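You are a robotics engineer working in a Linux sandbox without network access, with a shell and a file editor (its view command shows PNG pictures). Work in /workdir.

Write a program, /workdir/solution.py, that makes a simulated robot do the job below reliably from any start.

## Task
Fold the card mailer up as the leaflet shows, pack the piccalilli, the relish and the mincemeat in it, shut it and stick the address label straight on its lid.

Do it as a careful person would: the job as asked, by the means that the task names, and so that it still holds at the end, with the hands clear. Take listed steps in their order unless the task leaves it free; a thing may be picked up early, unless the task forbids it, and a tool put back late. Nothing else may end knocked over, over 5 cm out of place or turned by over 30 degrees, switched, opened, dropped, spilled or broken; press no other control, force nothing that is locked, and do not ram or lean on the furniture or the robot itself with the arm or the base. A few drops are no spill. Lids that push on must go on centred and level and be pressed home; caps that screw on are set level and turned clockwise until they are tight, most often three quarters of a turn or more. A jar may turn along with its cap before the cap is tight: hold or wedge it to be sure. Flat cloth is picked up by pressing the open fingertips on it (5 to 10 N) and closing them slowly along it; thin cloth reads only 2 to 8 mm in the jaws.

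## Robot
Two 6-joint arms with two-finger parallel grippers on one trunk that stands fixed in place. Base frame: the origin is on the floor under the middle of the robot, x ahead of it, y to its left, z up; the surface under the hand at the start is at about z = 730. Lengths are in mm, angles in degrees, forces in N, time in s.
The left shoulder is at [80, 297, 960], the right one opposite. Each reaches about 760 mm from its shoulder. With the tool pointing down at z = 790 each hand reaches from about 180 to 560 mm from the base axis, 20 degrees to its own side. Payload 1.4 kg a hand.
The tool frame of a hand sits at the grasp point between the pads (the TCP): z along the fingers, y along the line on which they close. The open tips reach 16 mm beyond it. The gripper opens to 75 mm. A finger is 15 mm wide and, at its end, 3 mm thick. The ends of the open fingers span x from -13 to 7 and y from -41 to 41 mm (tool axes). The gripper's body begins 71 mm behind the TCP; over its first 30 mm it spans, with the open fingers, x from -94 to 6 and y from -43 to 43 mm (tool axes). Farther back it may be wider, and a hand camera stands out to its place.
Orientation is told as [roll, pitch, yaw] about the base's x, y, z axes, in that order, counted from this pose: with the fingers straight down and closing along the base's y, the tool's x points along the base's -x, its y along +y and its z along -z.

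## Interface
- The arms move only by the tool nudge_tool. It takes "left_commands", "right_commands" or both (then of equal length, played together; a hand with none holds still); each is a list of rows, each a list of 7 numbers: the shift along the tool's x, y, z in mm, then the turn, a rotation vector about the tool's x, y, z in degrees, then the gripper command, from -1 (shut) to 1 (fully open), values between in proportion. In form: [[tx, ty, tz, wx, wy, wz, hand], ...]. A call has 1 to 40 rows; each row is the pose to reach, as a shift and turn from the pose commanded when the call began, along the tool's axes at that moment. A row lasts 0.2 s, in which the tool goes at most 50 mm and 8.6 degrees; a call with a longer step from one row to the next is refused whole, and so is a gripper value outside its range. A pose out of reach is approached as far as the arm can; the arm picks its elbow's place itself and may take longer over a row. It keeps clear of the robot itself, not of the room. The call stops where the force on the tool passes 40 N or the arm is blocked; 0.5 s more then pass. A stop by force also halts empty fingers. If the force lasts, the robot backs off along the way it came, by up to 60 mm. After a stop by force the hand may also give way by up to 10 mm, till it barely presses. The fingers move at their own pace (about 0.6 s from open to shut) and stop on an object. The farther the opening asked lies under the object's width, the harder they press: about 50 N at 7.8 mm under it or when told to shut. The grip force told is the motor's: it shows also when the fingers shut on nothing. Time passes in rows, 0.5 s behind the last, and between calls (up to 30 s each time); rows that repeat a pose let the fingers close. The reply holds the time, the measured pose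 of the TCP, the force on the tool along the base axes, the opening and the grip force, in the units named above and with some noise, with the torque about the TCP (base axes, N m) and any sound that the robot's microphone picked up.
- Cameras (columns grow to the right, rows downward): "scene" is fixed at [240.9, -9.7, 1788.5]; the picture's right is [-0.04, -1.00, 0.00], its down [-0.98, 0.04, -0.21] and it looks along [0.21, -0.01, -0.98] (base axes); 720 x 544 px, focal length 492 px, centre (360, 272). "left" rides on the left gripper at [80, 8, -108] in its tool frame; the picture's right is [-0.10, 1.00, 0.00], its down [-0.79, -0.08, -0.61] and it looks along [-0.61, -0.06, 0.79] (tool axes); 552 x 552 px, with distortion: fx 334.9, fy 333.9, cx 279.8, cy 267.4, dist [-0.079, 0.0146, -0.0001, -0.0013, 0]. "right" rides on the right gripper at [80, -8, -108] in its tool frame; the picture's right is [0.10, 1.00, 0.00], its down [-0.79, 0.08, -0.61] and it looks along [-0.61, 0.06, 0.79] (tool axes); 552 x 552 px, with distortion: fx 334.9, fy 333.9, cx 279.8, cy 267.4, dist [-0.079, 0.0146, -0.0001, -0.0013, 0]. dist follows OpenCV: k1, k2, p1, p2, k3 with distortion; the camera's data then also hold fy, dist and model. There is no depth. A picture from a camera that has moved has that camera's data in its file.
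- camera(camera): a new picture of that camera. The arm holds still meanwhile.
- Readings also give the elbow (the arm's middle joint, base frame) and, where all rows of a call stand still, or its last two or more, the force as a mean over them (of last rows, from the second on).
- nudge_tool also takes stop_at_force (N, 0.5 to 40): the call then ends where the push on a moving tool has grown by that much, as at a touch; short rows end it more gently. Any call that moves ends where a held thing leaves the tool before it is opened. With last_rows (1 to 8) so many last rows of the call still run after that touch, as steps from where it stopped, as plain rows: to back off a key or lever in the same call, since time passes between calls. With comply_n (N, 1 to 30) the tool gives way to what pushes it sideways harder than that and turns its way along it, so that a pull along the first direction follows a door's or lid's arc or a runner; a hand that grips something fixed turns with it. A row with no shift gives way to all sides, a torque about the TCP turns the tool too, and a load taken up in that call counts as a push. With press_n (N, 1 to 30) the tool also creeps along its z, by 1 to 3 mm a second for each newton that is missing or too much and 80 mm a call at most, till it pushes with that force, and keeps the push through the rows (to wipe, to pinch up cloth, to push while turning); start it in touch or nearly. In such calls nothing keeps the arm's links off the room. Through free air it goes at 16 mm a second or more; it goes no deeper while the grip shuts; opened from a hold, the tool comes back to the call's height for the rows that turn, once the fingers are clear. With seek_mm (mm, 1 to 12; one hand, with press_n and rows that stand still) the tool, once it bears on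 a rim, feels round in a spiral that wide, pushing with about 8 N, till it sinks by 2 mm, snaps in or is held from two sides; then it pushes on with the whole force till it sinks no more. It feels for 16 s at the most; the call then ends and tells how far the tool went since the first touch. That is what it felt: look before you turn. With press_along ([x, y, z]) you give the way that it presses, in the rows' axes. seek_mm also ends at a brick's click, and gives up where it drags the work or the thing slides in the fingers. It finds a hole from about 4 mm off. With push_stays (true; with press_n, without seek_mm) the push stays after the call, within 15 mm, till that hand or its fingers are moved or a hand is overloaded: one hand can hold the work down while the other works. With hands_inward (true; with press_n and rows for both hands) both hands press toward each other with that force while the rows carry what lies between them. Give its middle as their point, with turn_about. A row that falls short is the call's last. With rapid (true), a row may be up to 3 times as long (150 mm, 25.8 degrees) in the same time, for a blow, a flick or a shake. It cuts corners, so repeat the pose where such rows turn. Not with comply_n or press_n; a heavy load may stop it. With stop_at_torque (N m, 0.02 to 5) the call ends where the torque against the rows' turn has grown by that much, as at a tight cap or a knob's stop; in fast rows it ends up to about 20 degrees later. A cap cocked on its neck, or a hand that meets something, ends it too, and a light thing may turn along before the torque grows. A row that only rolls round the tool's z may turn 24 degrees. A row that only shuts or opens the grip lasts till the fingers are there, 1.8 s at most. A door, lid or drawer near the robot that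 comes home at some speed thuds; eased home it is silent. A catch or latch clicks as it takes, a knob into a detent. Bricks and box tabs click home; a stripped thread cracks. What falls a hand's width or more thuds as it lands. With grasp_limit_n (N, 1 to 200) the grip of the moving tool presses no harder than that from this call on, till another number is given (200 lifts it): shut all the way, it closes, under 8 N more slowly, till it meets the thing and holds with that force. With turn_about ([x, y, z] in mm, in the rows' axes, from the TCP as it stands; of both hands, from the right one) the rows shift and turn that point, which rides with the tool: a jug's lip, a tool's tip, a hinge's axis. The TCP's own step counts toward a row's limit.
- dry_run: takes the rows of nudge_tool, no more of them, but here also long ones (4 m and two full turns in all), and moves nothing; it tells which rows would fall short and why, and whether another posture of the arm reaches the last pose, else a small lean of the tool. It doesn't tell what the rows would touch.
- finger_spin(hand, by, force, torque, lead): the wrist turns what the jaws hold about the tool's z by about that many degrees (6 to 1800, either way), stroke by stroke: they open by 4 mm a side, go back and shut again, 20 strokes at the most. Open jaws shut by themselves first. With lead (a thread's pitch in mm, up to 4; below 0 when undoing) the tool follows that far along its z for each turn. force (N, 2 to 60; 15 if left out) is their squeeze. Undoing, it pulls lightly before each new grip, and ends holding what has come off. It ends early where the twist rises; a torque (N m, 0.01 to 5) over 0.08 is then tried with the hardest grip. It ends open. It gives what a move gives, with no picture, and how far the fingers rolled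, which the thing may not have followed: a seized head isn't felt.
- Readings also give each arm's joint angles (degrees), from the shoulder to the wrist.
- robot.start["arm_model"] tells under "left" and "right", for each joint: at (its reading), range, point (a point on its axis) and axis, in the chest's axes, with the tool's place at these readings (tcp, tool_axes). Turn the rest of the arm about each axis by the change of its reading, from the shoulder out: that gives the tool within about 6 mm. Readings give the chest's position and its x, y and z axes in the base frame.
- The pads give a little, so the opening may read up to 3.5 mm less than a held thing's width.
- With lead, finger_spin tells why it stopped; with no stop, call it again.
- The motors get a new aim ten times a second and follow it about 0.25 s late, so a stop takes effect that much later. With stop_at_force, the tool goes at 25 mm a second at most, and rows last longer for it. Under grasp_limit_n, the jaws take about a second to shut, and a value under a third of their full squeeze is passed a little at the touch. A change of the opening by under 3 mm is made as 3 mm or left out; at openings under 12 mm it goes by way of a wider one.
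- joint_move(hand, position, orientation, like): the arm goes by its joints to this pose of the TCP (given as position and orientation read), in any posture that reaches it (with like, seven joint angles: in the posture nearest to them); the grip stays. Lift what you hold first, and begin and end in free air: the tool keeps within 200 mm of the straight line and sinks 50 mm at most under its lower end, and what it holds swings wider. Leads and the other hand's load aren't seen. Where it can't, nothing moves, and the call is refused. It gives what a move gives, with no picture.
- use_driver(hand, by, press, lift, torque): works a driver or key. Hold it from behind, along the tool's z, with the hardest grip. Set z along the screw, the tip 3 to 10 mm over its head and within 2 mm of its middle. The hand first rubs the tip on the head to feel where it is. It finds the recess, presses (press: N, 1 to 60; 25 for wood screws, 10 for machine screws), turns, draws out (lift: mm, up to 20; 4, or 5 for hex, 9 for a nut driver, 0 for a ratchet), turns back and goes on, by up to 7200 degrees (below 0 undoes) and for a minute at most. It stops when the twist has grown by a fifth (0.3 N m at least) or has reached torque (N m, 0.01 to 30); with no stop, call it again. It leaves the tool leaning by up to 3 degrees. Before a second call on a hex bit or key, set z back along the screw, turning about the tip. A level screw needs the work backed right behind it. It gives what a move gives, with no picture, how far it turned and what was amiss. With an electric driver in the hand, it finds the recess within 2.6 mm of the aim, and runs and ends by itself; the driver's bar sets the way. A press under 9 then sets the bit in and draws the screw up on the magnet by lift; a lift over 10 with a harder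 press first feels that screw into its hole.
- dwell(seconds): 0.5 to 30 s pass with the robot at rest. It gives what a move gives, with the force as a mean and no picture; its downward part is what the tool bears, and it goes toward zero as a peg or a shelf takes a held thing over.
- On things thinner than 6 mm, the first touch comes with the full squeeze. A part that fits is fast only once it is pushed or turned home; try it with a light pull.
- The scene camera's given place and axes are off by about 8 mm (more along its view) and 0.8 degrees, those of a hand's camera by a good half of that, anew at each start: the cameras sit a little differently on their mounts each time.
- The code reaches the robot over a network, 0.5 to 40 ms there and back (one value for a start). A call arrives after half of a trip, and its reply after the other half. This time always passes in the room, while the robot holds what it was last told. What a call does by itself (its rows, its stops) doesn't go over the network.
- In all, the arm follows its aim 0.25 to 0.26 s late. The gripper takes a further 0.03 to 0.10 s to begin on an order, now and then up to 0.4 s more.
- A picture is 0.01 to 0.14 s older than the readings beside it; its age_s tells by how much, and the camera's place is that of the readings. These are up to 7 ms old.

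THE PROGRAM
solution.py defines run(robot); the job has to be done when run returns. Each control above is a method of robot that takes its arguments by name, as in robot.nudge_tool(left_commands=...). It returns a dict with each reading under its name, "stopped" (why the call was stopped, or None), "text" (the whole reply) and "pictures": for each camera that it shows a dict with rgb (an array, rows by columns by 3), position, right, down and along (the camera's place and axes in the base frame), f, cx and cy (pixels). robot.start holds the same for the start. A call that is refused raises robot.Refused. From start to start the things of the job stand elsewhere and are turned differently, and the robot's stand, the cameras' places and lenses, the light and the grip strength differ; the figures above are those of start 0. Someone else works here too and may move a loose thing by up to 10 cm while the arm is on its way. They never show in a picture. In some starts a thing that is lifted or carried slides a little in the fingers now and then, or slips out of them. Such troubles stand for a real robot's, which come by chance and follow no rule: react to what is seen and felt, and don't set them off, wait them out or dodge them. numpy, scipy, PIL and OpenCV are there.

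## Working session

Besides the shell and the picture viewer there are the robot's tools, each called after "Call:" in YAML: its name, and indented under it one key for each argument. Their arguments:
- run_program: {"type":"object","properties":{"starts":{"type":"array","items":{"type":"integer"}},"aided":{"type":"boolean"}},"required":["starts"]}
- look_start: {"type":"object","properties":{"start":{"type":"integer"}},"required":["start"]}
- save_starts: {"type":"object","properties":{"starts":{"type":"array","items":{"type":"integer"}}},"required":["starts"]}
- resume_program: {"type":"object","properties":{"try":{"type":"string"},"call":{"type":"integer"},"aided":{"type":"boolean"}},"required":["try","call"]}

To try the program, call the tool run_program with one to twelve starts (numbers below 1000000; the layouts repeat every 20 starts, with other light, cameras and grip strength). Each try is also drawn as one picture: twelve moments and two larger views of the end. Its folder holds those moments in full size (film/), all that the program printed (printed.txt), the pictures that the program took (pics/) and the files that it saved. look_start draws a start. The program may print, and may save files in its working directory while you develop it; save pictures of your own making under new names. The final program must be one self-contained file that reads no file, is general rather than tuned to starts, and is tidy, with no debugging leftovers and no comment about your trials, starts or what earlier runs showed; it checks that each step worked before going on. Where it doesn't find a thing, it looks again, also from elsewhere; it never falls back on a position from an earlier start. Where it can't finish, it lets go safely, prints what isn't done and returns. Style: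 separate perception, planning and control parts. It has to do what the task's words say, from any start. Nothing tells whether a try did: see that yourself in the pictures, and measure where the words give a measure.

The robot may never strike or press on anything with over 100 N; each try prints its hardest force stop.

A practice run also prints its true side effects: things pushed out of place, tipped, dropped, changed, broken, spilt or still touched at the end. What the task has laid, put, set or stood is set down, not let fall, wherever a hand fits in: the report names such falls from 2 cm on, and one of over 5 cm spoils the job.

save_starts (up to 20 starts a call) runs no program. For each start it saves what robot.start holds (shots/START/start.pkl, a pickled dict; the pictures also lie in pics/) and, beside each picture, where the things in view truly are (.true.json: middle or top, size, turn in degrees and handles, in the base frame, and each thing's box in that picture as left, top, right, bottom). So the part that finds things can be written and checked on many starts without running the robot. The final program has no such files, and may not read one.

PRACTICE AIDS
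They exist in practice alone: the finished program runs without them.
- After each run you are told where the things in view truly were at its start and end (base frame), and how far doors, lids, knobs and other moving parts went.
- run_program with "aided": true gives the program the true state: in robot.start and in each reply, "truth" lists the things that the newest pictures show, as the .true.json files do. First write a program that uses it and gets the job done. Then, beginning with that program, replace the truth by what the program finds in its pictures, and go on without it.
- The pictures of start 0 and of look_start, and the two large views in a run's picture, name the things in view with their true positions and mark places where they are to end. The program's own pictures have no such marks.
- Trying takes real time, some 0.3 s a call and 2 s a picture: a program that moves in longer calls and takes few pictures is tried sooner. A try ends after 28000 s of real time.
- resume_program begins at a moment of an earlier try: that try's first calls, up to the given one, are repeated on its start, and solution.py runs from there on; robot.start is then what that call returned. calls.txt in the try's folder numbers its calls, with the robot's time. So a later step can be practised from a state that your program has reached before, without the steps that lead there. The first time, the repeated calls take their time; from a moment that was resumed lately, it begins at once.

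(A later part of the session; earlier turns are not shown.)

```bash
cd /workdir && cat src/d_plan.py
```

```text
# ======================================================================
# Planning
# ======================================================================

PLATFORM = Block(np.eye(4), (-200, 162), (-425, 425), (796, 856))
WRIST = vec(-44, 0, -150)
FINGER_SECTIONS = np.array([(16, -8, 7, 3.2), (4, -11, 7, 4), (-8, -16, 7, 6.5), (-20, -22, 7, 10), (-32, -32, 6, 14),
                            (-44, -48, 5, 19), (-56, -72, 4, 25), (-70, -86, 2, 28)], float)
BODY = np.array([[(-94, -43, -101), (6, 43, -71)], [(-74, -30, -196), (-14, 30, -101)],
                 [(70, -21, -134), (105, 21, -101)], [(0, -9, -124), (72, 9, -110)]], np.float32)


def hand_blocks(tool, width):
    blocks = [Block(tool, *box.T) for box in BODY]
    for side in (-1, 1):
        for (z0, *_), (z1, x0, x1, thick) in zip(FINGER_SECTIONS[[0, 2, 4]], FINGER_SECTIONS[[1, 3, 6]]):
            blocks.append(Block(tool, (x0, x1), (side * width / 2, side * (width / 2 + thick)), (z0, z1 - 12)))
    return blocks


def finger_points(width):
    return np.array([(x, side * (width / 2 + y), z) for z, x0, x1, thick in FINGER_SECTIONS
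                     for x in (x0, x1) for y in (0, thick) for side in (-1, 1)])


BODY_POINTS = np.vstack([block.edges(24) for block in hand_blocks(np.eye(4), 0)[:4]])


@lru_cache(None)
def hand_points(width):
    return np.vstack([finger_points(width), BODY_POINTS])


def platform_gap(tool, width=75.0):
    """How far the hand stays from the platform that carries the arms."""
    points = apply(tool, hand_points(width))
    gaps = PLATFORM.distance(points)
    return np.where(gaps > 0, gaps, points[:, 0] - PLATFORM.frame[0, 3] - PLATFORM.half[0]).min()


def off_platform(tool, width, gap):
    return shifted(tool, max(gap - platform_gap(tool, width), 0) * X)


def box_distance(points, low, high):
    total = 0
    for p, a, b in zip(points, low, high):
        total = total + np.square(np.maximum(np.maximum(a - p, p - b), 0))
    return np.sqrt(total)


def room_wanted(z):
    """The clearance that a part of the hand should keep: none at the fingertips."""
    return np.clip(0.14 * (6 - z), 0, 12)


def hand_gaps(tools, width, cloud):
    """For each tool pose, by how much the fingers, and the hand's body, clear these points."""
    turns, places = tools[:, :3, :3].astype(np.float32), tools[:, :3, 3].astype(np.float32)
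    near = cloud[np.linalg.norm(cloud - places.mean(0), axis=1) < 235 + np.ptp(places, axis=0).max()]
    if not len(near):
        return np.full((2, len(tools)), 99.0)
    x, y, z = np.moveaxis((near.astype(np.float32) - places[:, None]) @ turns, -1, 0)
    y = np.abs(y)
    depth, low_x, _, thick = FINGER_SECTIONS[::-1].T
    outside = np.stack([np.maximum(np.interp(z, depth, low_x) - x, x - 7) * 0.9,
                        np.maximum(width / 2 - y, y - width / 2 - np.interp(z, depth, thick)),
                        np.maximum(z - 16, -71 - z)])
    gap = np.linalg.norm(np.maximum(outside, 0), axis=0) + np.minimum(outside.max(0), 0)
    return (gap - room_wanted(z)).min(1), np.min([box_distance((x, y, z), *ends).min(1) for ends in BODY], 0)


def ball_gaps(balls, points, radii=0.0):
    """For each set of an arm's balls, by how much it clears these points or balls."""
    squares = (np.sum(balls ** 2, -1)[..., None] + np.sum(points ** 2, -1)[..., None, :]
               - 2 * balls @ np.swapaxes(points, -1, -2))
    apart = np.sqrt(np.abs(squares))
    return (apart - Kinematics.RADII[:, None] - radii).min((1, 2))


def spread(tools, width):
    return hand_points(width) @ tools[:, :3, :3].transpose(0, 2, 1) + tools[:, None, :3, 3]


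def arms_margin(arm, tools, width, other):
    """For each tool pose, by how much the arm clears the other arm."""
    balls, points, found = arm.kin.forearm(tools), spread(tools, width), []
    for theirs, hand in zip(other.arm.kin.forearm(other.tools), spread(other.tools, other.width)):
        tips, body = hand_gaps(tools, width, hand)
        found += [tips - 6, body - 15, ball_gaps(balls, hand) - 21, ball_gaps(theirs[None], points) - 21,
                  ball_gaps(balls, theirs, Kinematics.RADII) - 22]
    return np.min(found, 0)


class Room:
    """What a hand has to keep clear of: the mailer in one or more shapes, and points on other things."""

    def __init__(self, mailers, things, without=()):
        cloud = np.vstack([mailer.cloud(without) for mailer in mailers] + [things])
        self.cloud = cloud[np.unique(np.round(cloud / 6), axis=0, return_index=True)[1]]
        self.sheets = list({(name, frame.round(1).tobytes()): (PANELS[name], inverse(frame))
                            for mailer in mailers for name, frame in mailer.frames.items() if name not in without}.values())

    def pierced(self, tools, width):
        """For each tool pose, whether a finger's shank goes through the card."""
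        lines = np.array([[(x0, side * (width / 2 + 2), 6), (x1, side * (width / 2 + 6), -70)]
                          for side in (-1, 1) for x0, x1 in ((4, 2), (-7, -50))])
        found = np.zeros((len(tools), len(lines)), bool)
        for panel, back in self.sheets:
            local = back @ tools
            a, b = np.einsum("nij,lkj->knli", local[:, :3, :3], lines) + local[:, None, :3, 3] + Z * THICK / 2
            through = a[..., 2] * b[..., 2] < 0
            a, b = a[through], b[through]
            found[through] |= panel.covers(a + (b - a) * a[:, 2:] / (a - b)[:, 2:])
        return found.any(1)


def margins(arm, tools, width, room, other=None):
    """For each tool pose, by how much the fingers, and the rest of the arm, clear all things."""
    depths, points, balls = hand_points(width)[:, 2], spread(tools, width), arm.kin.forearm(tools)
    above = points[..., 2] - BOARD_Z - room_wanted(depths)
    fingers, body = hand_gaps(tools, width, room.cloud)
    fingers = np.minimum(fingers, above[:, depths > -60].min(1)) - 8 * room.pierced(tools, width)
    rest = [body - 12, above[:, depths <= -60].min(1), PLATFORM.distance(points).min(1) - 8,
            (PLATFORM.distance(balls) - Kinematics.RADII).min(1) - 14, ball_gaps(balls, room.cloud[::5]) - 16]
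    if other is not None:
        rest.append(arms_margin(arm, tools, width, other))
    return np.array([fingers, np.min(rest, 0)])


def nearness(margin):
    return np.where(margin < -8, np.inf, 0.1 * np.maximum(10 - margin, 0) ** 2)


def strain(arm, tools, width, room, push=0 * Z, care=0.0):
    """What speaks against each tool pose: nearness to things and to the joints' limits."""
    slack = arm.cal.slack(arm.kin.solve(tools))
    cost = np.where(slack < 1.5, np.inf, 0.05 * np.maximum(20 - slack, 0) ** 2 + 15 * np.maximum(4 - slack, 0))
    able = np.flatnonzero(np.isfinite(cost))
    for part in np.array_split(able, len(able) // 100 + 1) if len(able) else ():
        fingers, rest = margins(arm, tools[part], width, room)
        rest = np.minimum(rest, PLATFORM.distance(spread(arm.straining(tools[part], push)[1], width)).min(1) - 12)
        cost[part] += 1.5 * np.maximum(care - fingers, 0) ** 2 + nearness(rest)
    return cost


def drawn_back(tool, by):
    return tool @ pose(None, -by * Z)


def postures(spins, leans, headings):
    """All these ways of holding the hand."""
    return np.array([tool_axes(spin, lean, toward) for spin in spins for lean in leans
                     for toward in (headings if lean else headings[:1])])


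def lean_of(turns):
    return np.degrees(np.arccos(np.clip(-turns[..., 2, 2], -1, 1)))


def fingertip(width, finger, depth=0.0):
    """The middle of one finger (1 or -1), or of both together (0), so far back from its end, in the tool's frame."""
    return vec(0, finger * (width / 2 + 1.6), 16 - depth)


Stance = namedtuple("Stance", "arm tools width")
Touch = namedtuple("Touch", "point into mailer push width finger depth liking other_shapes",
                   defaults=(0 * Z, 0.0, 0, 0.0, None, ()))


def tip_first(finger, into, beyond=0 * Z, most=0.0):
    """A liking for postures in which a finger meets a face with its end: its shank leans away from the face, or out
    beyond its edge."""
    def cost(turns):
        dx, dy, dz = (into @ turns).T
        back = np.maximum(finger * dy, 0) if finger else np.abs(dy)
        bulge = 0.39 * np.maximum(-dx, 0) + 0.23 * back - dz + 0.3 * np.minimum(turns[:, :, 2] @ beyond, 0)
        return np.where(bulge <= most, 50 * np.maximum(bulge + 0.15 - most, 0) ** 2, np.inf)
    return cost


def touching(turns, touch):
    """The tool poses, with these axes, in which the finger bears on a point, pushing along a direction."""
    into = np.asarray(touch.into, float)
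    reach = np.abs(into @ turns) @ vec(7.5, 1.6 if touch.finger else 3.2 + touch.width / 2, 0)
    tools = np.tile(np.eye(4), (len(turns), 1, 1))
    tools[:, :3, :3] = turns
    tools[:, :3, 3] = touch.point - reach[:, None] * into - turns @ fingertip(touch.width, touch.finger, touch.depth)
    return tools


class Stroke:
    """The ways in which a hand can go through a row of touches, turning by so much at most from one to the next."""

    def __init__(self, arm, touches, turns, things, upright=0.002, turning=35):
        self.arm, self.touches, self.turning = arm, touches, turning
        self.options = []
        for touch in touches:
            cost = upright * lean_of(turns) ** 2 + (touch.liking(turns) if touch.liking else 0)
            tools, cost = touching(turns, touch)[np.isfinite(cost)], cost[np.isfinite(cost)]
            room = Room([touch.mailer, *touch.other_shapes], things)
            cost = cost + strain(arm, tools, touch.width, room, touch.push)
            if touch is touches[0]:
                cost = cost + 0.3 * strain(arm, drawn_back(tools, 40), touch.width, room)
            best = np.argsort(cost)[:min(160, np.isfinite(cost).sum())]
            if not len(best):
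                raise Trouble(f"the {arm.hand} hand has no room at {np.round(touch.point)}")
            self.options.append((tools[best], cost[best]))

    def best(self, other=None):
        """The best tool pose for each touch, beside the other arm, and their cost."""
        total, came_from, before = None, [], None
        for touch, (tools, cost) in zip(self.touches, self.options):
            if other is not None:
                cost = cost + nearness(np.minimum(*(arms_margin(self.arm, poses, touch.width, other)
                                                    for poses in self.arm.straining(tools, touch.push))))
            if before is not None:
                trace = np.einsum("aij,bij->ab", before[:, :3, :3], tools[:, :3, :3])
                between = np.degrees(np.arccos(np.clip((trace - 1) / 2, -1, 1)))
                ways = total[:, None] + np.where(between <= self.turning, 0.004 * between ** 2, np.inf)
                came_from.append(ways.argmin(0))
                cost = cost + ways.min(0)
            total, before = cost, tools
        chosen = [int(total.argmin())]
        for step in came_from[::-1]:
            chosen.append(step[chosen[-1]])
        return [tools[i] for (tools, _), i in zip(self.options, chosen[::-1])], total.min() / math.sqrt(len(chosen))


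Holds = namedtuple("Holds", "tools prices force width")


def pressing(mailer, name, xs, ys, force):
    """Ways of holding a panel down with the fingertips, at a price that grows away from the mailer's middle."""
    spots = [(x, y) for x in xs for y in ys]
    tools = np.concatenate([touching(HOLDING, Touch(mailer.point(name, x, y, 0), -Z, None)) for x, y in spots])
    prices = np.repeat([0.003 * (x * x + (abs(y) - min(np.abs(ys))) ** 2) for x, y in spots], len(HOLDING))
    return Holds(tools, prices + 0.012 * lean_of(tools[:, :3, :3]) ** 2, force, 0.0)


def by_walls(mailer, side, walls, force):
    """Ways of gripping upright walls from above: the front wall toward a side, or that side's wall."""
    s = SIDES[side]
    spots = {"front": [(X, -51.5, s * y) for y in (24, 36, 48, 60)], "side": [(Y, x, s * 87.3) for x in (-28, -16, -4)]}
    tools = np.concatenate([touching(gripping(mailer.direction("base", normal), -Z, range(-48, 49, 8)),
                                     Touch(mailer.point("base", x, y, 19), 0 * Z, None))
                            for wall in walls for normal, x, y in spots[wall]])
    return Holds(tools, 0.004 * lean_of(tools[:, :3, :3]) ** 2, force, 16.0 if "side" in walls else 8.0)


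def holding_poses(arm, holds, room, count=14):
    """Good and unlike poses among the holds, with their costs."""
    tools = holds.tools
    cost = holds.prices + strain(arm, shifted(tools, 3 * Z), holds.width, room, -holds.force * Z)
    wrists, found = tools[:, :3, :3] @ WRIST + tools[:, :3, 3], []
    while len(found) < count and cost.min() < 150:
        best = (cost - 0.03 * len(found) * arm.side * wrists[:, 1]).argmin()
        found.append((tools[best], cost[best]))
        cost[(np.linalg.norm(wrists - wrists[best], axis=1) < 30) & (tools[:, :3, 0] @ tools[best, :3, 0] > 0.6)] = np.inf
    return found


def plan_route(arm, goal, width, room, other, load=0.0):
    """Poses that lead through free air to the goal: the shortest way through a web of poses around its two ends."""
    start, pace = arm.wanted, vec(2, 2, 1.5, 1, 1, 0.7)
    ends = np.array([start, goal])

    def gaps(path):
        fingers, rest = margins(arm, path, width, room, other)
        if load:
            places = path[:, :3, 3]
            nearest = np.minimum(np.linalg.norm(places[:, None] - room.cloud, axis=2).min(1), places[:, 2] - BOARD_Z + 8)
            fingers = np.minimum(fingers, nearest - load)
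        return np.array([fingers, rest])

    at_ends = gaps(ends)
    rng = np.random.default_rng(0)
    web = [start, goal, park_pose(arm)]
    web += [shifted(end @ pose(None, -back * Z), up * Z) for end in ends for back in (0, 25, 60) for up in (1, 30, 80)]
    for _ in range(260):
        aside = vec(rng.uniform(-110, 40), arm.side * rng.uniform(-30, 170), rng.uniform(0, 220)) * rng.uniform(0.1, 1)
        between = blend(start, goal, np.clip(rng.uniform(-0.6, 1.6), 0, 1))
        web.append(shifted(between @ twist(np.r_[0, 0, -rng.uniform(0, 50), rng.normal(0, 8, 3)]), aside))
    angles = arm.kin.solve(np.array(web))
    angles = np.vstack([angles[:2], angles[2:][arm.cal.slack(angles[2:]) > 3]])

    def sampled(a, b, step):
        return arm.kin.forward(np.linspace(a, b, int(np.abs((b - a) * pace).max() / step) + 2)[1:])

    def clear(path, wanted):
        far = np.linalg.norm(path[:, None, :3, 3] - ends[:, :3, 3], axis=2)
        least = np.minimum((at_ends[:, None] - 2 + min(0.01 * wanted[0], 0.14) * far).min(2), wanted[:, None])
        return np.all(gaps(path) >= least, 0)

    for wanted in (vec(28, 20), vec(14, 6), vec(6, 0), vec(2, -5)):
        nodes = angles[clear(arm.kin.forward(angles), wanted)]
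        lengths = np.linalg.norm((nodes[:, None] - nodes) * pace, axis=2) + 3
        checked = np.zeros(lengths.shape, bool)
        for tried in range(260):
            totals, before = dijkstra(lengths ** (1 + tried / 150), indices=1, return_predecessors=True)
< truncated lines 303-506 >
...p begins."""
    point, normal = mailer.on_face("tuck flap", 214, -74.7 - short[0])
    return edge_touch(mailer, point - short[1] * normal, normal, finger, depth, force)


def opening_stroke(mailer, finger):
    """A finger goes under the tuck flap of the half-shut lid and swings it back."""
    shapes = [mailer.bent({"lid": angle}) for angle in np.linspace(mailer.angles["lid"] + 6, -65, 8)]
    return [edge_touch(shape, shape.point("tuck flap", 228, -74.7, 0), shape.direction("tuck flap", -Z), finger, 20, min(i, 2))
            for i, shape in enumerate(shapes)]


def is_tucked(mailer):
    """Whether the tuck flap's edge is inside the tray."""
    x, _, z = apply(inverse(mailer.place), mailer.point("tuck flap", 249, 0, 0))
    return -54 < x < 0 and z < 53


def back_wall_stroke(mailer, finger, angles):
    return [lid_touch(mailer.bent({"back wall": angle, "lid": min(angle / 2.5, 9)}), finger, min(10 + angle / 3, 28))
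            for angle in angles]


def lid_push(mailer, spot, top):
    """The shut fingers push the raised lid from behind, near its crease, and so fold the back wall."""
    rest, touches = mailer.angles["back wall"], []
    for angle in [rest, *np.linspace(rest, top, int((top - rest) / 14) + 2)[1:]]:
        bent = mailer.bent({"back wall": angle})
        liking = tip_first(0, bent.direction("lid", Z), most=0.3)
        force = 3 * (angle - rest) / (spot[0] - 51.5)
        touches.append(face_touch(bent, "lid", spot, force, 0 if touches else 12, liking=liking))
    return touches


def lid_back(mailer, angle):
    """The shut fingers lean the upright lid back, out of the hands' way."""
    rest, touches = mailer.angles["lid"], []
    for now in np.linspace(rest + 8, angle, 6):
        bent = mailer.bent({"lid": now})
        into = bent.direction("lid", -Z)
        touches.append(Touch(bent.point("lid", 182, -45, 0), into, mailer.bent({"lid": min(now, rest)}),
                             (now < rest) * 1.8 * into, liking=tip_first(0, into)))
    return touches


def bearing_low(touch, name, foot, most):
    """The touch with a liking for postures that bear far from the panel's crease and near the crease at its parent's
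    foot, so that the parent does not give way instead, and that keep the other finger off the floor."""
    panel, depths = PANELS[name], np.arange(16, -36, -3)
    _, low_x, _, thick = (np.interp(-depths, -FINGER_SECTIONS[:, 0], column) for column in FINGER_SECTIONS.T)
    edges = np.vstack([np.c_[x + 0 * depths, touch.finger * (touch.width / 2 + y * thick), depths]
                       for x in (low_x, 7) for y in (0, 1)])

    def cost(turns):
        tools = inverse(touch.mailer.frames[name]) @ touching(turns, touch)
        points = edges @ tools[:, :3, :3].transpose(0, 2, 1) + tools[:, None, :3, 3]
        depth = np.where(panel.covers(points.reshape(-1, 3)).reshape(len(turns), -1), points[..., 2] + THICK, -99)
        levers = (np.abs(points[..., 0]) - foot) / np.maximum((points - panel.hinge) @ panel.outward - 4, 1)
        ratio = np.average(levers, 1, np.exp(depth - depth.max(1, keepdims=True)))
        idle = touching(turns, touch)[:, 2] @ (*fingertip(touch.width, -touch.finger), 1) - CARD_Z
        price = 12 * (ratio / most) ** 4 + 0.1 * depth.max(1) ** 2 + 0.06 * np.maximum(12 - idle, 0) ** 2
        return np.where((ratio < most) & (depth.max(1) < 9), price, np.inf)
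    return touch._replace(liking=cost)


FLAT_EAR = 22


def ear_stroke(mailer, side, end):
    """An open finger goes behind an ear and swings it in. A flat back ear takes the back wall and the lid up with it,
    into the hand's way, so it is first swung only as far as the hand can go beside the lid's wing."""
    name, s, e = f"{side} {end} ear", SIDES[side], 1 if end == "back" else -1
    rest, touches = mailer.angles[name], []
    halfway = end == "back" and rest < FLAT_EAR
    top = 100 if halfway else 155 if end == "back" else 150
    for angle in np.linspace(rest, top, int((top - rest) / 26) + 2):
        bent = mailer.bent({name: angle, end + " wall": np.interp(angle, (50, 150), (78, 62))})
        spot = (e * np.interp(angle, (0, 90), (69, 66)), s * 117)
        touch = face_touch(bent, name, spot, CREASE_MOMENT["ear"] / 30 * (angle - rest) / 110, width=44.0, finger=-s * e)
        risen = [mailer.bent({name: 180, "back wall": wall}) for wall in (86, 96) if halfway and angle > 20]
        touches.append(bearing_low(touch._replace(other_shapes=risen), name, 51.5, 1.15))
    first = touches[0]
    overhang = (first.mailer.point(name, e * 98, s * 112, 0) - mailer.point(name, e * 98, s * 112, 0)) @ first.into
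    back = unit(first.into * (1, 1, 0)) * (9 + max(overhang, 0))
    return [first._replace(point=first.point - back, mailer=mailer)] + touches


def rolled(mailer, side, outer, roll):
    return mailer.bent(side_angles(side, outer, roll))


def roll_of(mailer, side):
    return mailer.angles[side + " wall top"] + mailer.angles[side + " inner wall"]


def heeled(mailer, side, angle):
    """The mailer with one side raised, resting on the end of the other side's flap or on that side's wall."""
    s = SIDES[side]
    far = 92 if mailer.angles[other_side(side) + " outer wall"] > 45 else 202
    return mailer.moved(mailer.place @ about(vec(0, -s * far, -THICK), s * X, angle))


def side_touches(mailer, side, x, steps):
    """Touches of the outer finger at a side flap. A step gives the fingertip's place (out, up), the hand's lean and
    opening, its force (inward, downward), and the angles that the flap then has."""
    s = SIDES[side]
    inward = mailer.direction("base", -s * Y)

    def leaning(angle):
        def cost(turns):
            off = np.degrees(np.arcsin(-s * turns[:, 2, 1])) - angle
            return np.where((s * turns[:, :, 1] @ inward < 0) & (np.abs(off) < 3), 0.1 * off ** 2, np.inf)
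        return cost

    return [Touch(mailer.point("base", x, s * out, up), 0 * Z, rolled(mailer, side, outer, roll), push * inward - press * Z,
                  width, s, 0.0, leaning(lean)) for out, up, lean, width, push, press, outer, roll in steps]


ROLL_FLAT_SIDE = ((184, 6, 52, 0, 0, 0, 30, 0), (128, 10, 52, 0, 0, 0, 40, 30), (136, 17, 52, 28, 0, 0, 60, 30),
                  (142, 30, 52, 54, 0, 0, 78, 20), (138, 38, 52, 72, 0, 0, 88, 20), (118, 33, 52, 72, 1.2, 0.9, 90, 40),
                  (103, 23, 52, 71, 1.1, 1.6, 90, 62), (97, 14, 40, 62, 0, 2, 90, 92), (96, 10, 27, 53, 0, 2.5, 90, 116))
ROLL_BENT_SIDE = ((146, 34, 52, 75, 0, 0, 52, 107), (128, 36, 52, 75, 0, 0, 52, 107), (110, 35, 52, 75, 2, 0, 70, 107),
                  (95, 34, 48, 75, 4, 0, 90, 107), (95, 32, 34, 60, 4, 0, 90, 107), (95, 28, 24, 46, 3, 1, 90, 110),
                  (95, 17, 20, 44, 1, 2, 90, 122))
ASTRIDE_SIDE = ((101, 30, 0, 28, 0, 0, 90, 180), (101, 8, 0, 28, 0, 0, 90, 180))
CLOSE_SIDE = ((95, 7, 15, 40, 0, 3, 90, 140), (95, 5, 3, 26, 0, 3, 90, 160), (94, 6, 0, 10.2, 0, 3, 90, 180))


def roll_steps(mailer, side):
    if is_locked(mailer, side):
        return ASTRIDE_SIDE + CLOSE_SIDE[-1:]
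    return (ROLL_BENT_SIDE if roll_of(mailer, side) > 50 else ROLL_FLAT_SIDE) + CLOSE_SIDE


def wall_top_touch(mailer, side):
    """The fingertips, a little apart, press the rolled wall down so that its tab clicks into the floor."""
    across = mailer.direction("base", Y)
    return Touch(mailer.point("base", -14, SIDES[side] * 85.5, 55), -Z, rolled(mailer, side, 90, 180), -12 * Z, 5.0,
                 liking=lambda turns: np.where(np.abs(turns[:, :, 2] @ across) < 0.1, 0.0, np.inf))


JAR_SLOTS = dict(zip(JARS, ((18, 0), (-2, -43), (-2, 43))))
JAR_SHORTFALL = 3.5
OVER_WALL = 90 * Z
CLEAR_OF_WINGS = -22


def jar_slot(name, contents):
    """Where a jar is lowered into the tray: an outer one well clear of the one in the middle."""
    x, y = JAR_SLOTS[name]
    out, (u, v) = np.sign(y), contents.get(JARS[0], JAR_SLOTS[JARS[0]])
    return vec(x, out * np.clip(out * v + math.sqrt(max(49 ** 2 - (x - u) ** 2, 0)), abs(y), 50), 0)


def jar_grasps(arm, jar, leans, width, room, above):
    """For each lean of the hand against the jar, the best grasp of a jar with this pose, and its cost."""
    tools = np.array([drawn_back(jar @ pose(turn(Z, h) @ tool_axes(0, lean), JAR_GRIP), 6 * (max(leans) > 50))
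                      for lean in leans for h in range(0, 360, 10)])
    cost = strain(arm, tools, width, room, care=6) + 0.3 * strain(arm, shifted(tools, above), width, room)
    cost = (cost + 0.002 * lean_of(tools[:, :3, :3]) ** 2).reshape(len(leans), -1)
    return tools.reshape(*cost.shape, 4, 4)[range(len(cost)), cost.argmin(1)], cost.min(1)


def jar_transfer(arm, jar, goal, room):
    """The poses in which to take a jar and to set it down at a goal, and their cost. A fallen jar is set down on the
    rim of its foot, so far toward upright that it comes to stand."""
    fallen = jar[2, 2] < 0.7
    leans = np.arange(-90, 91, 5) if fallen else np.arange(-30, 51, 5)
    picks, first = jar_grasps(arm, jar, leans, 64, room, 35 * Z)
    places, second = jar_grasps(arm, goal, leans, 56, room, OVER_WALL)
    askew = np.abs(leans[:, None] - leans)
    cost = first[:, None] + second + np.where(askew <= 50 * fallen, 0.05 * askew ** 2, np.inf)
    i, j = np.unravel_index(cost.argmin(), cost.shape)
    higher = heading(askew[i, j]) @ (JAR_GRIP[2], JAR_RADIUS, 0) - JAR_GRIP[2]
    return picks[i], shifted(places[j], higher * Z), cost[i, j]


def jars_in(mailer, loose):
    """Where the jars stand that are in the tray, well packed or not."""
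    spots = {name: (inverse(mailer.place) @ jar)[:2, 3] for name, jar in loose.items()}
    return {**{name: spot for name, spot in spots.items() if PANELS["base"].covers(spot[None])[0]}, **mailer.contents}


def well_packed(name, jar):
    """Whether a jar with this pose in the mailer stands near its slot, and leaves room for the wings and the tuck flap."""
    x, y, z = jar[:3, 3]
    return jar[2, 2] > 0.9 and z < 12 and -12 < x < 35 and abs(y) < 51 and abs(y - JAR_SLOTS[name][1]) < 12


TWIST_SPOTS = {"left lid wing": [((166, 106), range(-165, -104, 10))], "right lid wing": [((166, -106), range(105, 166, 10))],
               "tuck flap": [((229, y), range(120, 241, 10)) for y in (-35, 0, 35)]}


class Twist:
    """The ways in which a hand can grip a flap and turn it through these shapes of the mailer."""

    def __init__(self, arm, name, mailer, shapes, things):
        self.arm, self.touches = arm, [Touch(None, None, shape, width=3.0) for shape in shapes]
        grasps = np.array([pose(np.c_[np.cross(up, heading(way)), up, heading(way)], vec(*spot, -THICK / 2) - 16 * heading(way))
                           for spot, ways in TWIST_SPOTS[name] for way in ways for up in (Z, -Z)])
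        self.paths = np.array([shape.frames[name] @ grasps for shape in shapes])
        self.cost = strain(arm, drawn_back(self.paths[0], 45), 48.0, Room([mailer], things))
        for shape, tools in zip(shapes, self.paths):
            self.cost += strain(arm, tools, 3.0, Room([shape], things, (name,)))

    def best(self, other):
        cost = self.cost + sum(nearness(arms_margin(self.arm, tools, 12.0, other)) for tools in self.paths)
        return list(self.paths[:, cost.argmin()]), cost.min()


def wing_plough(mailer, side):
    """With one finger behind the lid, the other pushes the half-raised wing in until it lies between them."""
    s, normal = SIDES[side], mailer.direction("lid", Z)
    inward = mailer.direction("lid", -s * Y)
    steps = ((118, 0, 58), (92, 2, 66), (76, 3, 102), (58, 2, 136), (40, 1, 148))
    touches = [Touch(mailer.point("lid", 162, s * y, 7), 0 * Z, mailer.bent({side + " lid wing": angle}), force * inward, 36.0)
               for y, force, angle in steps]
    return touches, gripping(normal, inward, -s * np.arange(0, 51, 5))


def by_rim(mailer, side, force):
    """Ways of pressing on the outer edge of a side wall's top, clear of the lid."""
    turns = gripping(mailer.direction("base", X), -Z, range(-20, 21, 10), range(-40, 41, 10))
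    tools = np.concatenate([touching(turns, Touch(mailer.point("base", x, SIDES[side] * 90.5, 53), 0 * Z, None))
                            for x in (-25, 0, 20)])
    return Holds(tools, 0.004 * lean_of(tools[:, :3, :3]) ** 2 + 100 * tools[:, 2, 0] ** 2, force, 0.0)


CURLING = ((-8, 53, 5, 233), (5, 61, 12, 234), (16, 75, 20, 235), (23, 88, 24, 237), (28, 99, 28, 239), (33, 107, 32, 240),
           (39, 111, 36, 240), (45, 113, 36, 240), (51, 114, 36, 240), (58, 113, 36, 239), (65, 111, 36, 237))
SHUTTING = ((72, 103, 28, 170), (78, 99, 17, 170), (84, 95, 4, 170), (90, 90, -14, 176))


def shutting_stroke(mailer, y, finger, limp):
    """With the tuck flap's crease between the fingers, one finger brings the lid over and curls the flap in behind the
    front wall; then the hand rolls, and the other finger pushes the lid down. A step gives the angles of the lid and
    the flap, the hand's lean, and where the finger bears: at first nearer to the crease, if that is limp."""
    def step(name, finger, lid, tuck, lean, x):
        liking = pad_toward(finger * (-1 if name == "lid" else 1), mailer.direction("base", turn(-Y, lean) @ X), 5)
        return face_touch(mailer.bent({"lid": lid, "tuck flap": tuck}), name, (x, y), 6, width=36.0, finger=finger, liking=liking)

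    def bending(touch):
        bent, creases = touch.mailer, ("lid", "tuck flap")
        levers = [np.cross(bent.direction(name, PANELS[name].axis), touch.point - bent.point(name, *PANELS[name].hinge))
                  for name in creases]
        moments = np.minimum(vec(1.8, 2.6) * [bent.angles[name] - mailer.angles[name] for name in creases], (180, 140))
        return touch._replace(push=np.linalg.pinv(levers) @ moments)

    def curling(lid, tuck, lean, x):
        nearer = limp * np.interp(lid, (16, 33), (18, 0))
        return bending(step("tuck flap", finger, lid, max(tuck, rest + 5 * limp), lean, x - nearer))

    rest = mailer.angles["tuck flap"]
    touches = [curling(*values) for values in ((mailer.angles["lid"], rest, 0, 231), *CURLING) if not is_tucked(mailer)]
    touches += [step("lid", -finger, *values) for values in SHUTTING]
    touches.insert(0, touches[0]._replace(point=touches[0].point - 12 * touches[0].into))
    return touches, gripping(mailer.direction("base", X), -Z, range(-40, 41, 10), range(-40, 41, 4))


LABEL_HEADING = 45
LABEL_GRASP = pose(tool_axes(LABEL_HEADING - 90, 64, LABEL_HEADING), (-19, 0, 0)) @ pose(None, -fingertip(0, 0))
LABEL_IN_HAND = inverse(LABEL_GRASP) @ about(vec(-19, 0, 0), heading(LABEL_HEADING + 90), 27)
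LABEL_SPOT = vec(0, -20, 53)
LABEL_SLIDE = flat_pose(4, 3, 1.8, 0)


def label_presses(mailer, *spots):
    """The left hand's poses that press on these spots of the label."""
    axes = mailer.place[:3, :3] @ tool_axes(-70, 25, -70)
    return [pose(axes, apply(mailer.place, LABEL_SPOT + (x, y, 2)) - axes @ fingertip(0, 0)) for x, y in spots]
```

```bash
cd /workdir && cat x.py ed.py chk.py crop.py sum.sh dev_solution.py; cat runs/131_start449/printed.txt | tail -40
```

```text
# helpers for experiments only
import sys; sys.path.insert(0,'/workdir')
import lib
from lib import *
import pickle, json, builtins, os, time, glob, traceback
QUIET=set(); HALT=set(); REAL=set()
def truth(r):
    return {t['name'].replace('card mailer ','').replace('card mailer','M'):t for t in r.get('truth',[])}
KEYS=['time','_position','_orientation','_ft_force','_moment','_width','_grip_force','_joint','_elbow','chest','joints allow','mean force','stops so far']
def extra(r): return ' | '.join(l for l in r['text'].split('\n') if not any(k in l.split(':')[0] for k in KEYS))
def log(*a):
    if os.getcwd()=='/workdir': return builtins.print(*a,flush=True)
    with open('log.txt','a') as f: builtins.print(*a,file=f)
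def I(v): return ','.join(str(int(round(x))) for x in v)
class Tap:
    """counts calls so that a saved state can be resumed"""
    def __init__(s,robot,n=0): s._r=robot; s.n=n; s.start=robot.start; s.Refused=robot.Refused; s.seen=truth(robot.start); s.fresh={}
    def __getattr__(s,k):
        f=getattr(s._r,k)
        def g(**kw):
            r=f(**kw); s.n+=1; s.seen.update(truth(r)); s.fresh={**s.fresh,**truth(r)} if k=='camera' else truth(r)
            if r.get('stopped') or (k=='nudge_tool' and extra(r)): log('   call',s.n,k,extra(r)[:230])
            return r
        return g
class Fake:
    Refused=KeyboardInterrupt
    def __init__(s,n): s.n=n; s.t=0; s.fresh={}
    def camera(s,camera): return {}
    def dwell(s,seconds): s.t+=seconds; s.n+=1
def fake_send(self,commands,**o):
    rows=max(len(c) for c in commands.values()); self.robot.t+=rows*.2+.5; self.robot.n+=1; self.clicks+=1
    for a,c in commands.items():
        g=min(platform_gap(t,a.opening) for t in c)
        if g<3: log('   PLATFORM gap',a.hand,round(g))
        b=self.other(a); g=arms_margin(a,np.array(c),a.opening,Stance(b,b.told[None],b.opening)).min()
        if g<-10: log('   ARMS',a.hand,round(g),self.robot.n)
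        a.told=c[-1]; a.q=a.cal.motor_angles(a.kin.solve(a.wanted),a.lead); a.width=41 if o.get('grasp_limit_n')==30 or (a.opening==0 and a.width==41) else a.opening
    self.reply={**self.reply,'time':round(self.robot.t,1),'truth':[],'stopped':None}
def go_fake(): Rig.send=fake_send; Rig.note=lambda s,r: r; Rig.look=lambda s,a: type("V",(),{"pose":a.pose@a.cal.mount}); lib.find_board=lambda v,p: Block(p,(-130.5,264),(-430,430),(-12,-3)); lib.find_label=lambda v,z: shifted(SHUTTING_PLACE,LABEL_SPOT)
def isfake(job): return isinstance(job.rig.robot,Fake)
def save(job,name):
    if isfake(job): return
    r=job.rig.robot; job.rig.robot=None; job.seen=r.seen; rep=job.rig.reply; job.rig.reply={k:v for k,v in rep.items() if k!='pictures'}
    for a in job.rig.arms.values():
        if a.cal.ends: a.cal.ends[0].rgb=a.cal.ends[0].image=None
    pickle.dump((job,r.n),open(f'at{r.n}.pkl','wb')); job.rig.robot=r; job.rig.reply=rep
def restore(robot,run,call,start='*'):
    job,n=pickle.load(open(glob.glob(f'/workdir/runs/{run:03d}_*start{start}')[0]+f'/at{call}.pkl','rb'))
    job.tries=getattr(job,"tries",Counter()); job.count=Counter()
    for name in re.findall(rf'STEP (.*) #{call} ',open(glob.glob(f'/workdir/runs/{run:03d}_*start{start}')[0]+'/log.txt').read())[-1:]: job.tries[name]-=int(job.tries[name]>0)
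    job.handy=getattr(job,'handy',set()); job.upset=getattr(job,'upset',getattr(job,'dropped',set())); job.last_roll=getattr(job,'last_roll',None); job.last_step=getattr(job,'last_step',None)
    for a in job.rig.arms.values(): a.casts=getattr(a,'casts',[np.ones(3)])
    if robot is None: job.rig.robot=Fake(n); job.rig.robot.seen=job.seen; go_fake()
    else: job.rig.robot=Tap(robot,n); job.rig.note(robot.start); job.rig.robot.seen={**job.seen,**job.rig.robot.seen}
    return job
def layout(s):
    seen={}
    for f in glob.glob(f'/workdir/shots/{s}/pics/*.true.json'):
        d=json.load(open(f)); seen.update(truth({'truth':d if isinstance(d,list) else d.get('things',d)}))
    return seen
def fake_job(s):
    r=Fake(0); r.start=pickle.load(open(f'/workdir/shots/{s}/start.pkl','rb')); r.seen=layout(s); go_fake()
    job=Job(r); [(a.cal.set(x),a.restart()) for a,x in zip((job.left,job.right),pickle.load(open('/workdir/v/xs.pkl','rb')).get(int(s),[]))]; job.mailer=Mailer(true_place(r.seen)); job.D=np.eye(4); job.park(job.left,job.right); job.explore()
    return job
ab=lambda n:{'lid':'lid','left inner wall':'lin','right inner wall':'rin'}.get(n) or ''.join(w[0] for w in n.split())
def state(T):
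    m=T.get('M')
    return (f"M{I(m['centre'])} y{m['yaw']:.0f} t{m['tilt']:.0f} " if m else '')+' '.join(f"{ab(n)}={t:.0f}" for n,t in sorted(true_angles(T).items()) if abs(t)>1.4)
def at(R,p,pt=(0,0,16)): return pose(R,np.asarray(p,float)-R@np.asarray(pt,float))
def felt(a):
    tool,points,axes=a.kin.chain(a.links)
    J=np.cross(axes,apply(tool,a.tip)-points)/1000
    lag=a.lag; eff=a.STIFFNESS*(lag-a.FRICTION*a.way); s=a.STIFFNESS*a.FRICTION
    return np.linalg.lstsq(J/s[:,None],eff/s,rcond=None)[0]
_last={}
def changes(job):
    out=[]
    for t in state(job.rig.robot.fresh).split():
        k=t.split('=')[0] if '=' in t else t[0]
        if _last.get(k)!=t: out.append(t)
        _last[k]=t
    return ' '.join(out)
def labelstate(job):
    t=job.rig.robot.fresh.get('address label')
    return ['L',I(t['centre']),t['yaw'],t['tilt']] if t and job.last_step=='stick the label on' else []
def trace(job,a,s=''):
    if isfake(job) or s.strip() in QUIET: return
    log(' ',s,f't={job.rig.reply["time"]:.0f}',a.hand[0],I(apply(inverse(job.mailer.place),a.at)),'m',I(a.miss),'F',I(felt(a)),f'w{a.width:.0f}',changes(job),*labelstate(job))
def describe(t):
    z=t[:3,2]; lean=float(lean_of(t[:3,:3])); tw=math.degrees(math.atan2(z[1],z[0]))
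    R=turn(np.cross(heading(tw),Z),lean).T@t[:3,:3]@TOOL_DOWN if lean>.1 else t[:3,:3]@TOOL_DOWN
    return f"{yaw_of(R):.0f}/{lean:.0f}/{tw if lean>.1 else 0:.0f}"
def trace_plan(arm,cost,*paths):
    log('   plan',arm.hand[0],f'{cost:.0f}',*([] if 'plan' in QUIET else ['|'+describe(p[0])+(' '+describe(p[-1]) if len(p)>1 else '') for p in paths]))
class Halt(BaseException): pass
T0=time.time()
def trace_step(job,name):
    if name=='look again': return
    save(job,name); log('STEP',name,f'#{job.rig.robot.n} t={job.rig.reply["time"]:.0f} real={time.time()-T0:.0f} cpu={time.process_time():.0f}')
    job.count=getattr(job,'count',Counter()); job.count[name]+=1
    if name in HALT or (name,job.count[name]) in HALT or ('*',job.count[name]) in HALT: raise Halt
lib.trace_error=lambda e: isinstance(e,Trouble) or log('CRASH',traceback.format_exc()[-700:])
lib.trace_fit=lambda a: a>.75 or log(' NOTE agreement',round(a,2))
lib.trace,lib.trace_plan,lib.trace_step=trace,trace_plan,trace_step
lib.print=lambda *a: (log('PRINT',*a),os.getcwd()=='/workdir' or builtins.print(*a))
# ---------------------------------------------------------------- truth stand-ins
def true_place(T):
    m=T['M']; ax=[math.degrees(math.atan2(*(np.array(T[n]['axis'][1::-1])*s)))-90 for n,s in(('front wall',1),('back wall',-1)) if n in T and 'axis' in T[n]]
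    return flat_pose(*m['centre'][:2],np.mean(ax) if ax else m['yaw']+90,CARD_Z)
def true_angles(T):
    A={n:t['now'] for n,t in T.items() if n in PANELS and 'now' in t}
    R=true_place(T)[:3,:3] if 'M' in T else np.eye(3)
    for s,k in SIDES.items():
        for e,g in (('front',-1),('back',1)):
            if f'{s} {e} ear' in A: a=k*np.array(T[f'{s} {e} ear']['axis'])@R; A.setdefault(e+' wall',math.degrees(math.atan2(g*a[2],a[0])))
    for s,k in SIDES.items():
        if s+' lid wing' in A and 'back wall' in A: a=k*np.array(T[s+' lid wing']['axis'])@R; A.setdefault('lid',(math.degrees(math.atan2(a[2],a[0]))+60)%360-60-A['back wall'])
    return A
def true_jar(job,n):
    t=job.rig.robot.seen[n]; return pose(None,apply(job.D,vec(*t['centre'])-19*Z))
def true_label(job):
    t=job.rig.robot.seen['address label']; return job.D@flat_pose(*t['centre'][:2],t['yaw']+90,t['centre'][2])
def keep(job,kind,views,**more):
    if isfake(job): return
    r=job.rig.robot; vs=[{**{k:v for k,v in w.__dict__.items() if k in('f','centre','dist','given','pose','hand','width')},'png':cv2.imencode('.png',w.rgb,[cv2.IMWRITE_PNG_COMPRESSION,1])[1]} for w in views]
    pickle.dump(dict(views=vs,mailer=job.mailer,fresh=r.fresh,seen=dict(r.seen),D=getattr(job,'D',None),jars=dict(job.jars),label=job.label,board=job.board,hands={h:(a.pose,a.width) for h,a in job.rig.arms.items()},**more),open(f'{kind}{r.n:04d}.pkl','wb'))
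def _label(job,views):
    job.label=true_label(job); job.feeder=Block(job.label,(-8,113),(-60,58),(-75,0)); return True
def _jar(job,views,name,**k):
    if name not in job.jars and name not in job.mailer.contents: job.jars[name]=true_jar(job,name)
    if name in job.jars and well_packed(name,inverse(job.mailer.place)@job.jars[name]): job.mailer=job.mailer.filled({**job.mailer.contents,name:JAR_SLOTS[name]}); del job.jars[name]
    return 0
def _mailer(job,views,before):
    if isfake(job):
        if any(is_locked(job.mailer,s) for s in SIDES): job.mailer=job.mailer.bent({'front wall':90,'back wall':90})
        return True
    T=job.rig.robot.fresh
    job.mailer=job.mailer.moved(job.D@true_place(T) if 'M' in T else job.mailer.place).bent(true_angles(T))
def _wrap(kind,standin,after=None):
    real=getattr(Job,'see_'+kind,None)
    def f(job,views,*a,**k):
        if isfake(job): return standin(job,views,*a,**k)
        if k.get('worst')!=5: keep(job,kind,views,args=a[:1])
        job.out=out=real(job,views,*a,**k)
        if after: after(job,*a[:1],**k)
        return out
    setattr(Job,'see_'+kind,f)
def _after_mailer(job,*a):
    T=job.rig.robot.fresh; m=job.mailer; err=''
    if True:
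        A=true_angles(T); bad={n:t for n,t in A.items() if abs(t-m.angles[n])>12 and 'top' not in n and 'inner' not in n}
        err=' '.join(f"{ab(n)}~{m.angles[n]:.0f}" for n in PANELS if (abs(A[n]-m.angles[n])>4 if n in A else abs(m.angles[n]-a[0].angles[n])>4))
        if 'M' in T:
            e=untwist(inverse(job.D@true_place(T))@m.place)[[0,1,5]]; err='| err '+I(e)+' '+err
            if (np.abs(e).max()>5 or bad) and 'fix' in REAL: err+=' VISIONFAIL'; _mailer(job,None,None)
        else: err=I([*m.place[:2,3],yaw_of(m.place)])+' '+err
    log(' SEE',f'#{job.rig.robot.n}',state(T),err)
def _after_jar(job,n,worst=np.inf,**k):
    t=job.rig.robot.seen.get(n); j=job.jars.get(n); c=job.mailer.contents.get(n)
    p=j[:3,3] if j is not None else job.mailer.point('base',*c,0) if c is not None else 0*Z
    e=p-true_jar(job,n)[:3,3] if t else 0*Z
    if worst!=5 or (np.abs(e).max()>10 and _last.get(n)!=I(e)): _last[n]=I(e); log(' JAR',f'#{job.rig.robot.n}',n[:4],'in '+I(c) if c is not None else I(p),'LYING'*int(j is not None and j[2,2]<.9),f'fit {job.out:.0f}','err',I(e),'tilt '+str(t['tilt']) if t and t['tilt']>2 else '')
def _after_label(job,*a):
    t=job.rig.robot.seen.get('address label')
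    if t and job.label is not None: log(' LABEL',job.out,'err',I(untwist(inverse(true_label(job))@job.label)[[0,1,2,5]]),t['tilt'])
_wrap('label',_label,_after_label); _wrap('jar',_jar,_after_jar); _wrap('mailer',_mailer,_after_mailer); _wrap('loose_label',lambda *a:0,lambda job,*a:log('  true',*labelstate(job),'M',round(yaw_of(job.mailer.place),1)))
lib.trace_note=lambda *a: log(' NOTE',*a)
def start(robot):
    job=Job(Tap(robot)); job.survey(); T=job.rig.robot.seen
    if T: job.D=job.mailer.place@inverse(true_place(T)); log('frame',I(apply(job.D,job.mailer.place[:3,3])-job.mailer.place[:3,3]),f'{yaw_of(job.D):.1f}')
    log('sightings',[len(a.cal.sightings) for a in job.rig.arms.values()],[a.cal.ends is not None for a in job.rig.arms.values()])
    job.explore(); return job
def finish(job):
    try: job.work(); job.withdraw()
    except Halt: log('HALT')
    except Exception: log('CRASH',traceback.format_exc()[-700:])
    T=job.rig.robot.seen; save(job,'end')
    log('END',f'#{job.rig.robot.n} t={job.rig.reply["time"]:.0f} real={time.time()-T0:.0f}',[n for n,_ in job.steps()][:1],*([] if isfake(job) or not T else [state(T),[(I(T[n]['centre']),T[n]['yaw'],T[n]['tilt']) for n in JARS+('address label',)]]))
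def why(job,a,t,turns=None,n=6):
    turns=ANY_WAY if turns is None else turns
    c=t.liking(turns) if t.liking else np.zeros(len(turns)); ok=np.isfinite(c); tools=touching(turns,t)[ok]
    q=a.kin.solve(tools); sl=a.cal.slack(q); room=Room([t.mailer],job.things()); cloud=room.cloud; f,r=margins(a,tools,t.width,room)
    print(t.point,'liked',ok.sum(),'reach',(sl>4).sum(),'room',((sl>4)&(r>-8)).sum())
    for i in np.argsort(-np.minimum(2*(sl-4),r+8))[:n]:
        T=tools[i:i+1]; b=a.kin.forearm(T)
        print('  ',describe(tools[i]),'slack',round(sl[i]),q[i].round(0),'fing',round(f[i]),'rest',round(r[i]),'plat',round(platform_gap(tools[i],t.width)),'platball',round((PLATFORM.distance(b)-Kinematics.RADII).min()),'body',hand_gaps(T,t.width,cloud)[1].round(0),'ball',ball_gaps(b,cloud).round(0))

def adopt(robot,run,step,start):
    """takes over a moment of an unlogged try, with the calibration of a logged try on the same start"""
    call=re.findall(rf'STEP {step} #(\d+) ',open(glob.glob(f'/workdir/runs/{run:03d}_*start{start}')[0]+'/log.txt').read())[0]
    job=restore(robot,run,int(call),start); rig=job.rig
    for a in rig.arms.values(): a.opening=75. if a.width>70 else a.width; a.restart(); a.unsure=True; rig.look(a)
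    T=rig.robot.fresh
    job.mailer=job.mailer.moved(job.D@true_place(T)).bent(true_angles(T))
    for n in job.jars: job.jars[n]=true_jar(job,n)
    job.observe()
    return job
import re
def sub(f, old, new, count=1):
    p='/workdir/'+(f if f.endswith('.py') else {'a':'src/a_geom.py','b':'src/b_see.py','b2':'src/b_see2.py','b3':'src/b_see3.py','c':'src/c_ctl.py','d':'src/d_plan.py','e':'src/e_job.py'}[f]); s=open(p).read()
    if isinstance(old,tuple):
        i=s.index(old[0]); j=s.index(old[1],i+1) if old[1] else len(s); assert s.count(old[0])==1,old[0]
        s=s[:i]+new+s[j:]
    else:
        assert s.count(old)==count,(s.count(old),old); s=s.replace(old,new)
    open(p,'w').write(s)
import sys,glob,cv2,numpy as np
rows=[[],[]]
for d in sorted(glob.glob(f'runs/{sys.argv[1]}_*')):
    fs=sorted(glob.glob(d+'/pics/*.png'),key=lambda f:int(f.split('/')[-1].split('_')[0]))
    n=[int(f.split('/')[-1].split('_')[0]) for f in fs]
    pairs=[i for i in range(len(fs)-1) if n[i+1]==n[i]+1 and 'left' in fs[i] and 'right' in fs[i+1]]
    for r,f,box in ((0,fs[pairs[-3]],(110,0,330)),(1,fs[-1],(100,20,370))):
        x,y,s=box; im=cv2.resize(cv2.imread(f)[y:y+s,x:x+s],(330,330)); cv2.putText(im,d[-3:]+':'+f.split('/')[-1][:5],(5,20),0,.6,(0,255,255),2); rows[r].append(im)
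out=[]
for r in rows:
    while len(r)%5: r.append(0*r[0])
    out+=[np.hstack(r[i:i+5]) for i in range(0,len(r),5)]
cv2.imwrite('v/m.png',np.vstack(out))
import sys,cv2,numpy as np,glob
# crop.py cols size RUN:pic[:x,y,s] ...
ims=[]; cols,size=int(sys.argv[1]),int(sys.argv[2]); box=(0,0,552)
for a in sys.argv[3:]:
    p=a.split(':')
    if p[0]: d=glob.glob('/workdir/runs/'+p[0].replace('/','_start'))[0]
    if len(p)>2: box=tuple(map(int,p[2].split(',')))
    im=cv2.imread((glob.glob(f'{d}/pics/{p[1]}_*.png')+glob.glob(f'{d}/film/{p[1]}_*.png'))[0]); x,y,s=box
    im=cv2.resize(im[y:y+s,x:x+s],(size,size),interpolation=cv2.INTER_CUBIC); cv2.putText(im,p[1],(5,20),0,.7,(0,255,255),2); ims.append(im)
while len(ims)%cols: ims.append(np.zeros_like(ims[0]))
cv2.imwrite('/workdir/v/m.png',np.vstack([np.hstack(ims[i:i+cols]) for i in range(0,len(ims),cols)]))
# usage: sum.sh run
for d in /workdir/runs/$1_*; do echo ${d##*start} $(grep -E "NOTE label" $d/log.txt | sed 's/NOTE//') $(grep "JAR.* in " $d/log.txt | tail -3 | sed -E 's/ JAR #[0-9]+ (.)... in ([^ ]+) .*err ([-0-9]+,[-0-9]+).*/\1 \2(\3)/') $(sed -n '/STEP fold the tuck/,/STEP shut/p' $d/log.txt | grep SEE | head -1 | grep -oE "[lr]lw=[0-9]+") $(grep "^STEP" $d/log.txt | sed -E 's/STEP //; s/ #.*//' | sort | uniq -c | awk '$1>1' | tr -s ' ' | tr '\n' ';') $(grep -E "^END" $d/log.txt | grep -oE "\['.*'\]|\[\]" | head -1 | cut -c1-30) $(grep -E "^END" $d/log.txt | grep -oE "[0-9.]+\)" | tr -d ')'); done
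import sys; sys.path.insert(0,'/workdir')
from x import *
def run(robot):
    HALT.add(('*',5)); finish(start(robot))
Could not fold the back wall: there is no room for both hands at the mailer.
Could not fold the back wall: there is no room for both hands at the mailer.
Could not fold the back wall: there is no room for both hands at the mailer.
Could not fold the back wall: there is no room for both hands at the mailer.
Could not fold the back wall: there is no room for both hands at the mailer.
Could not fold the back wall: there is no room for both hands at the mailer.
Could not fold the back wall: there is no room for both hands at the mailer.
Could not fold the back wall: there is no room for both hands at the mailer.
Could not fold the back wall: there is no room for both hands at the mailer.
Could not fold the back wall: there is no room for both hands at the mailer.
Could not fold the back wall: there is no room for both hands at the mailer.
Could not fold the back wall: there is no room for both hands at the mailer.
Not done: fold the back wall; fold the right ears; fold the left ears; right the back wall; fold the right wall; fold the left wall; pack the piccalilli; pack the relish; pack the mincemeat; fold the left wing; fold the right wing; fold the tuck flap; shut the lid; stick the label on.
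```

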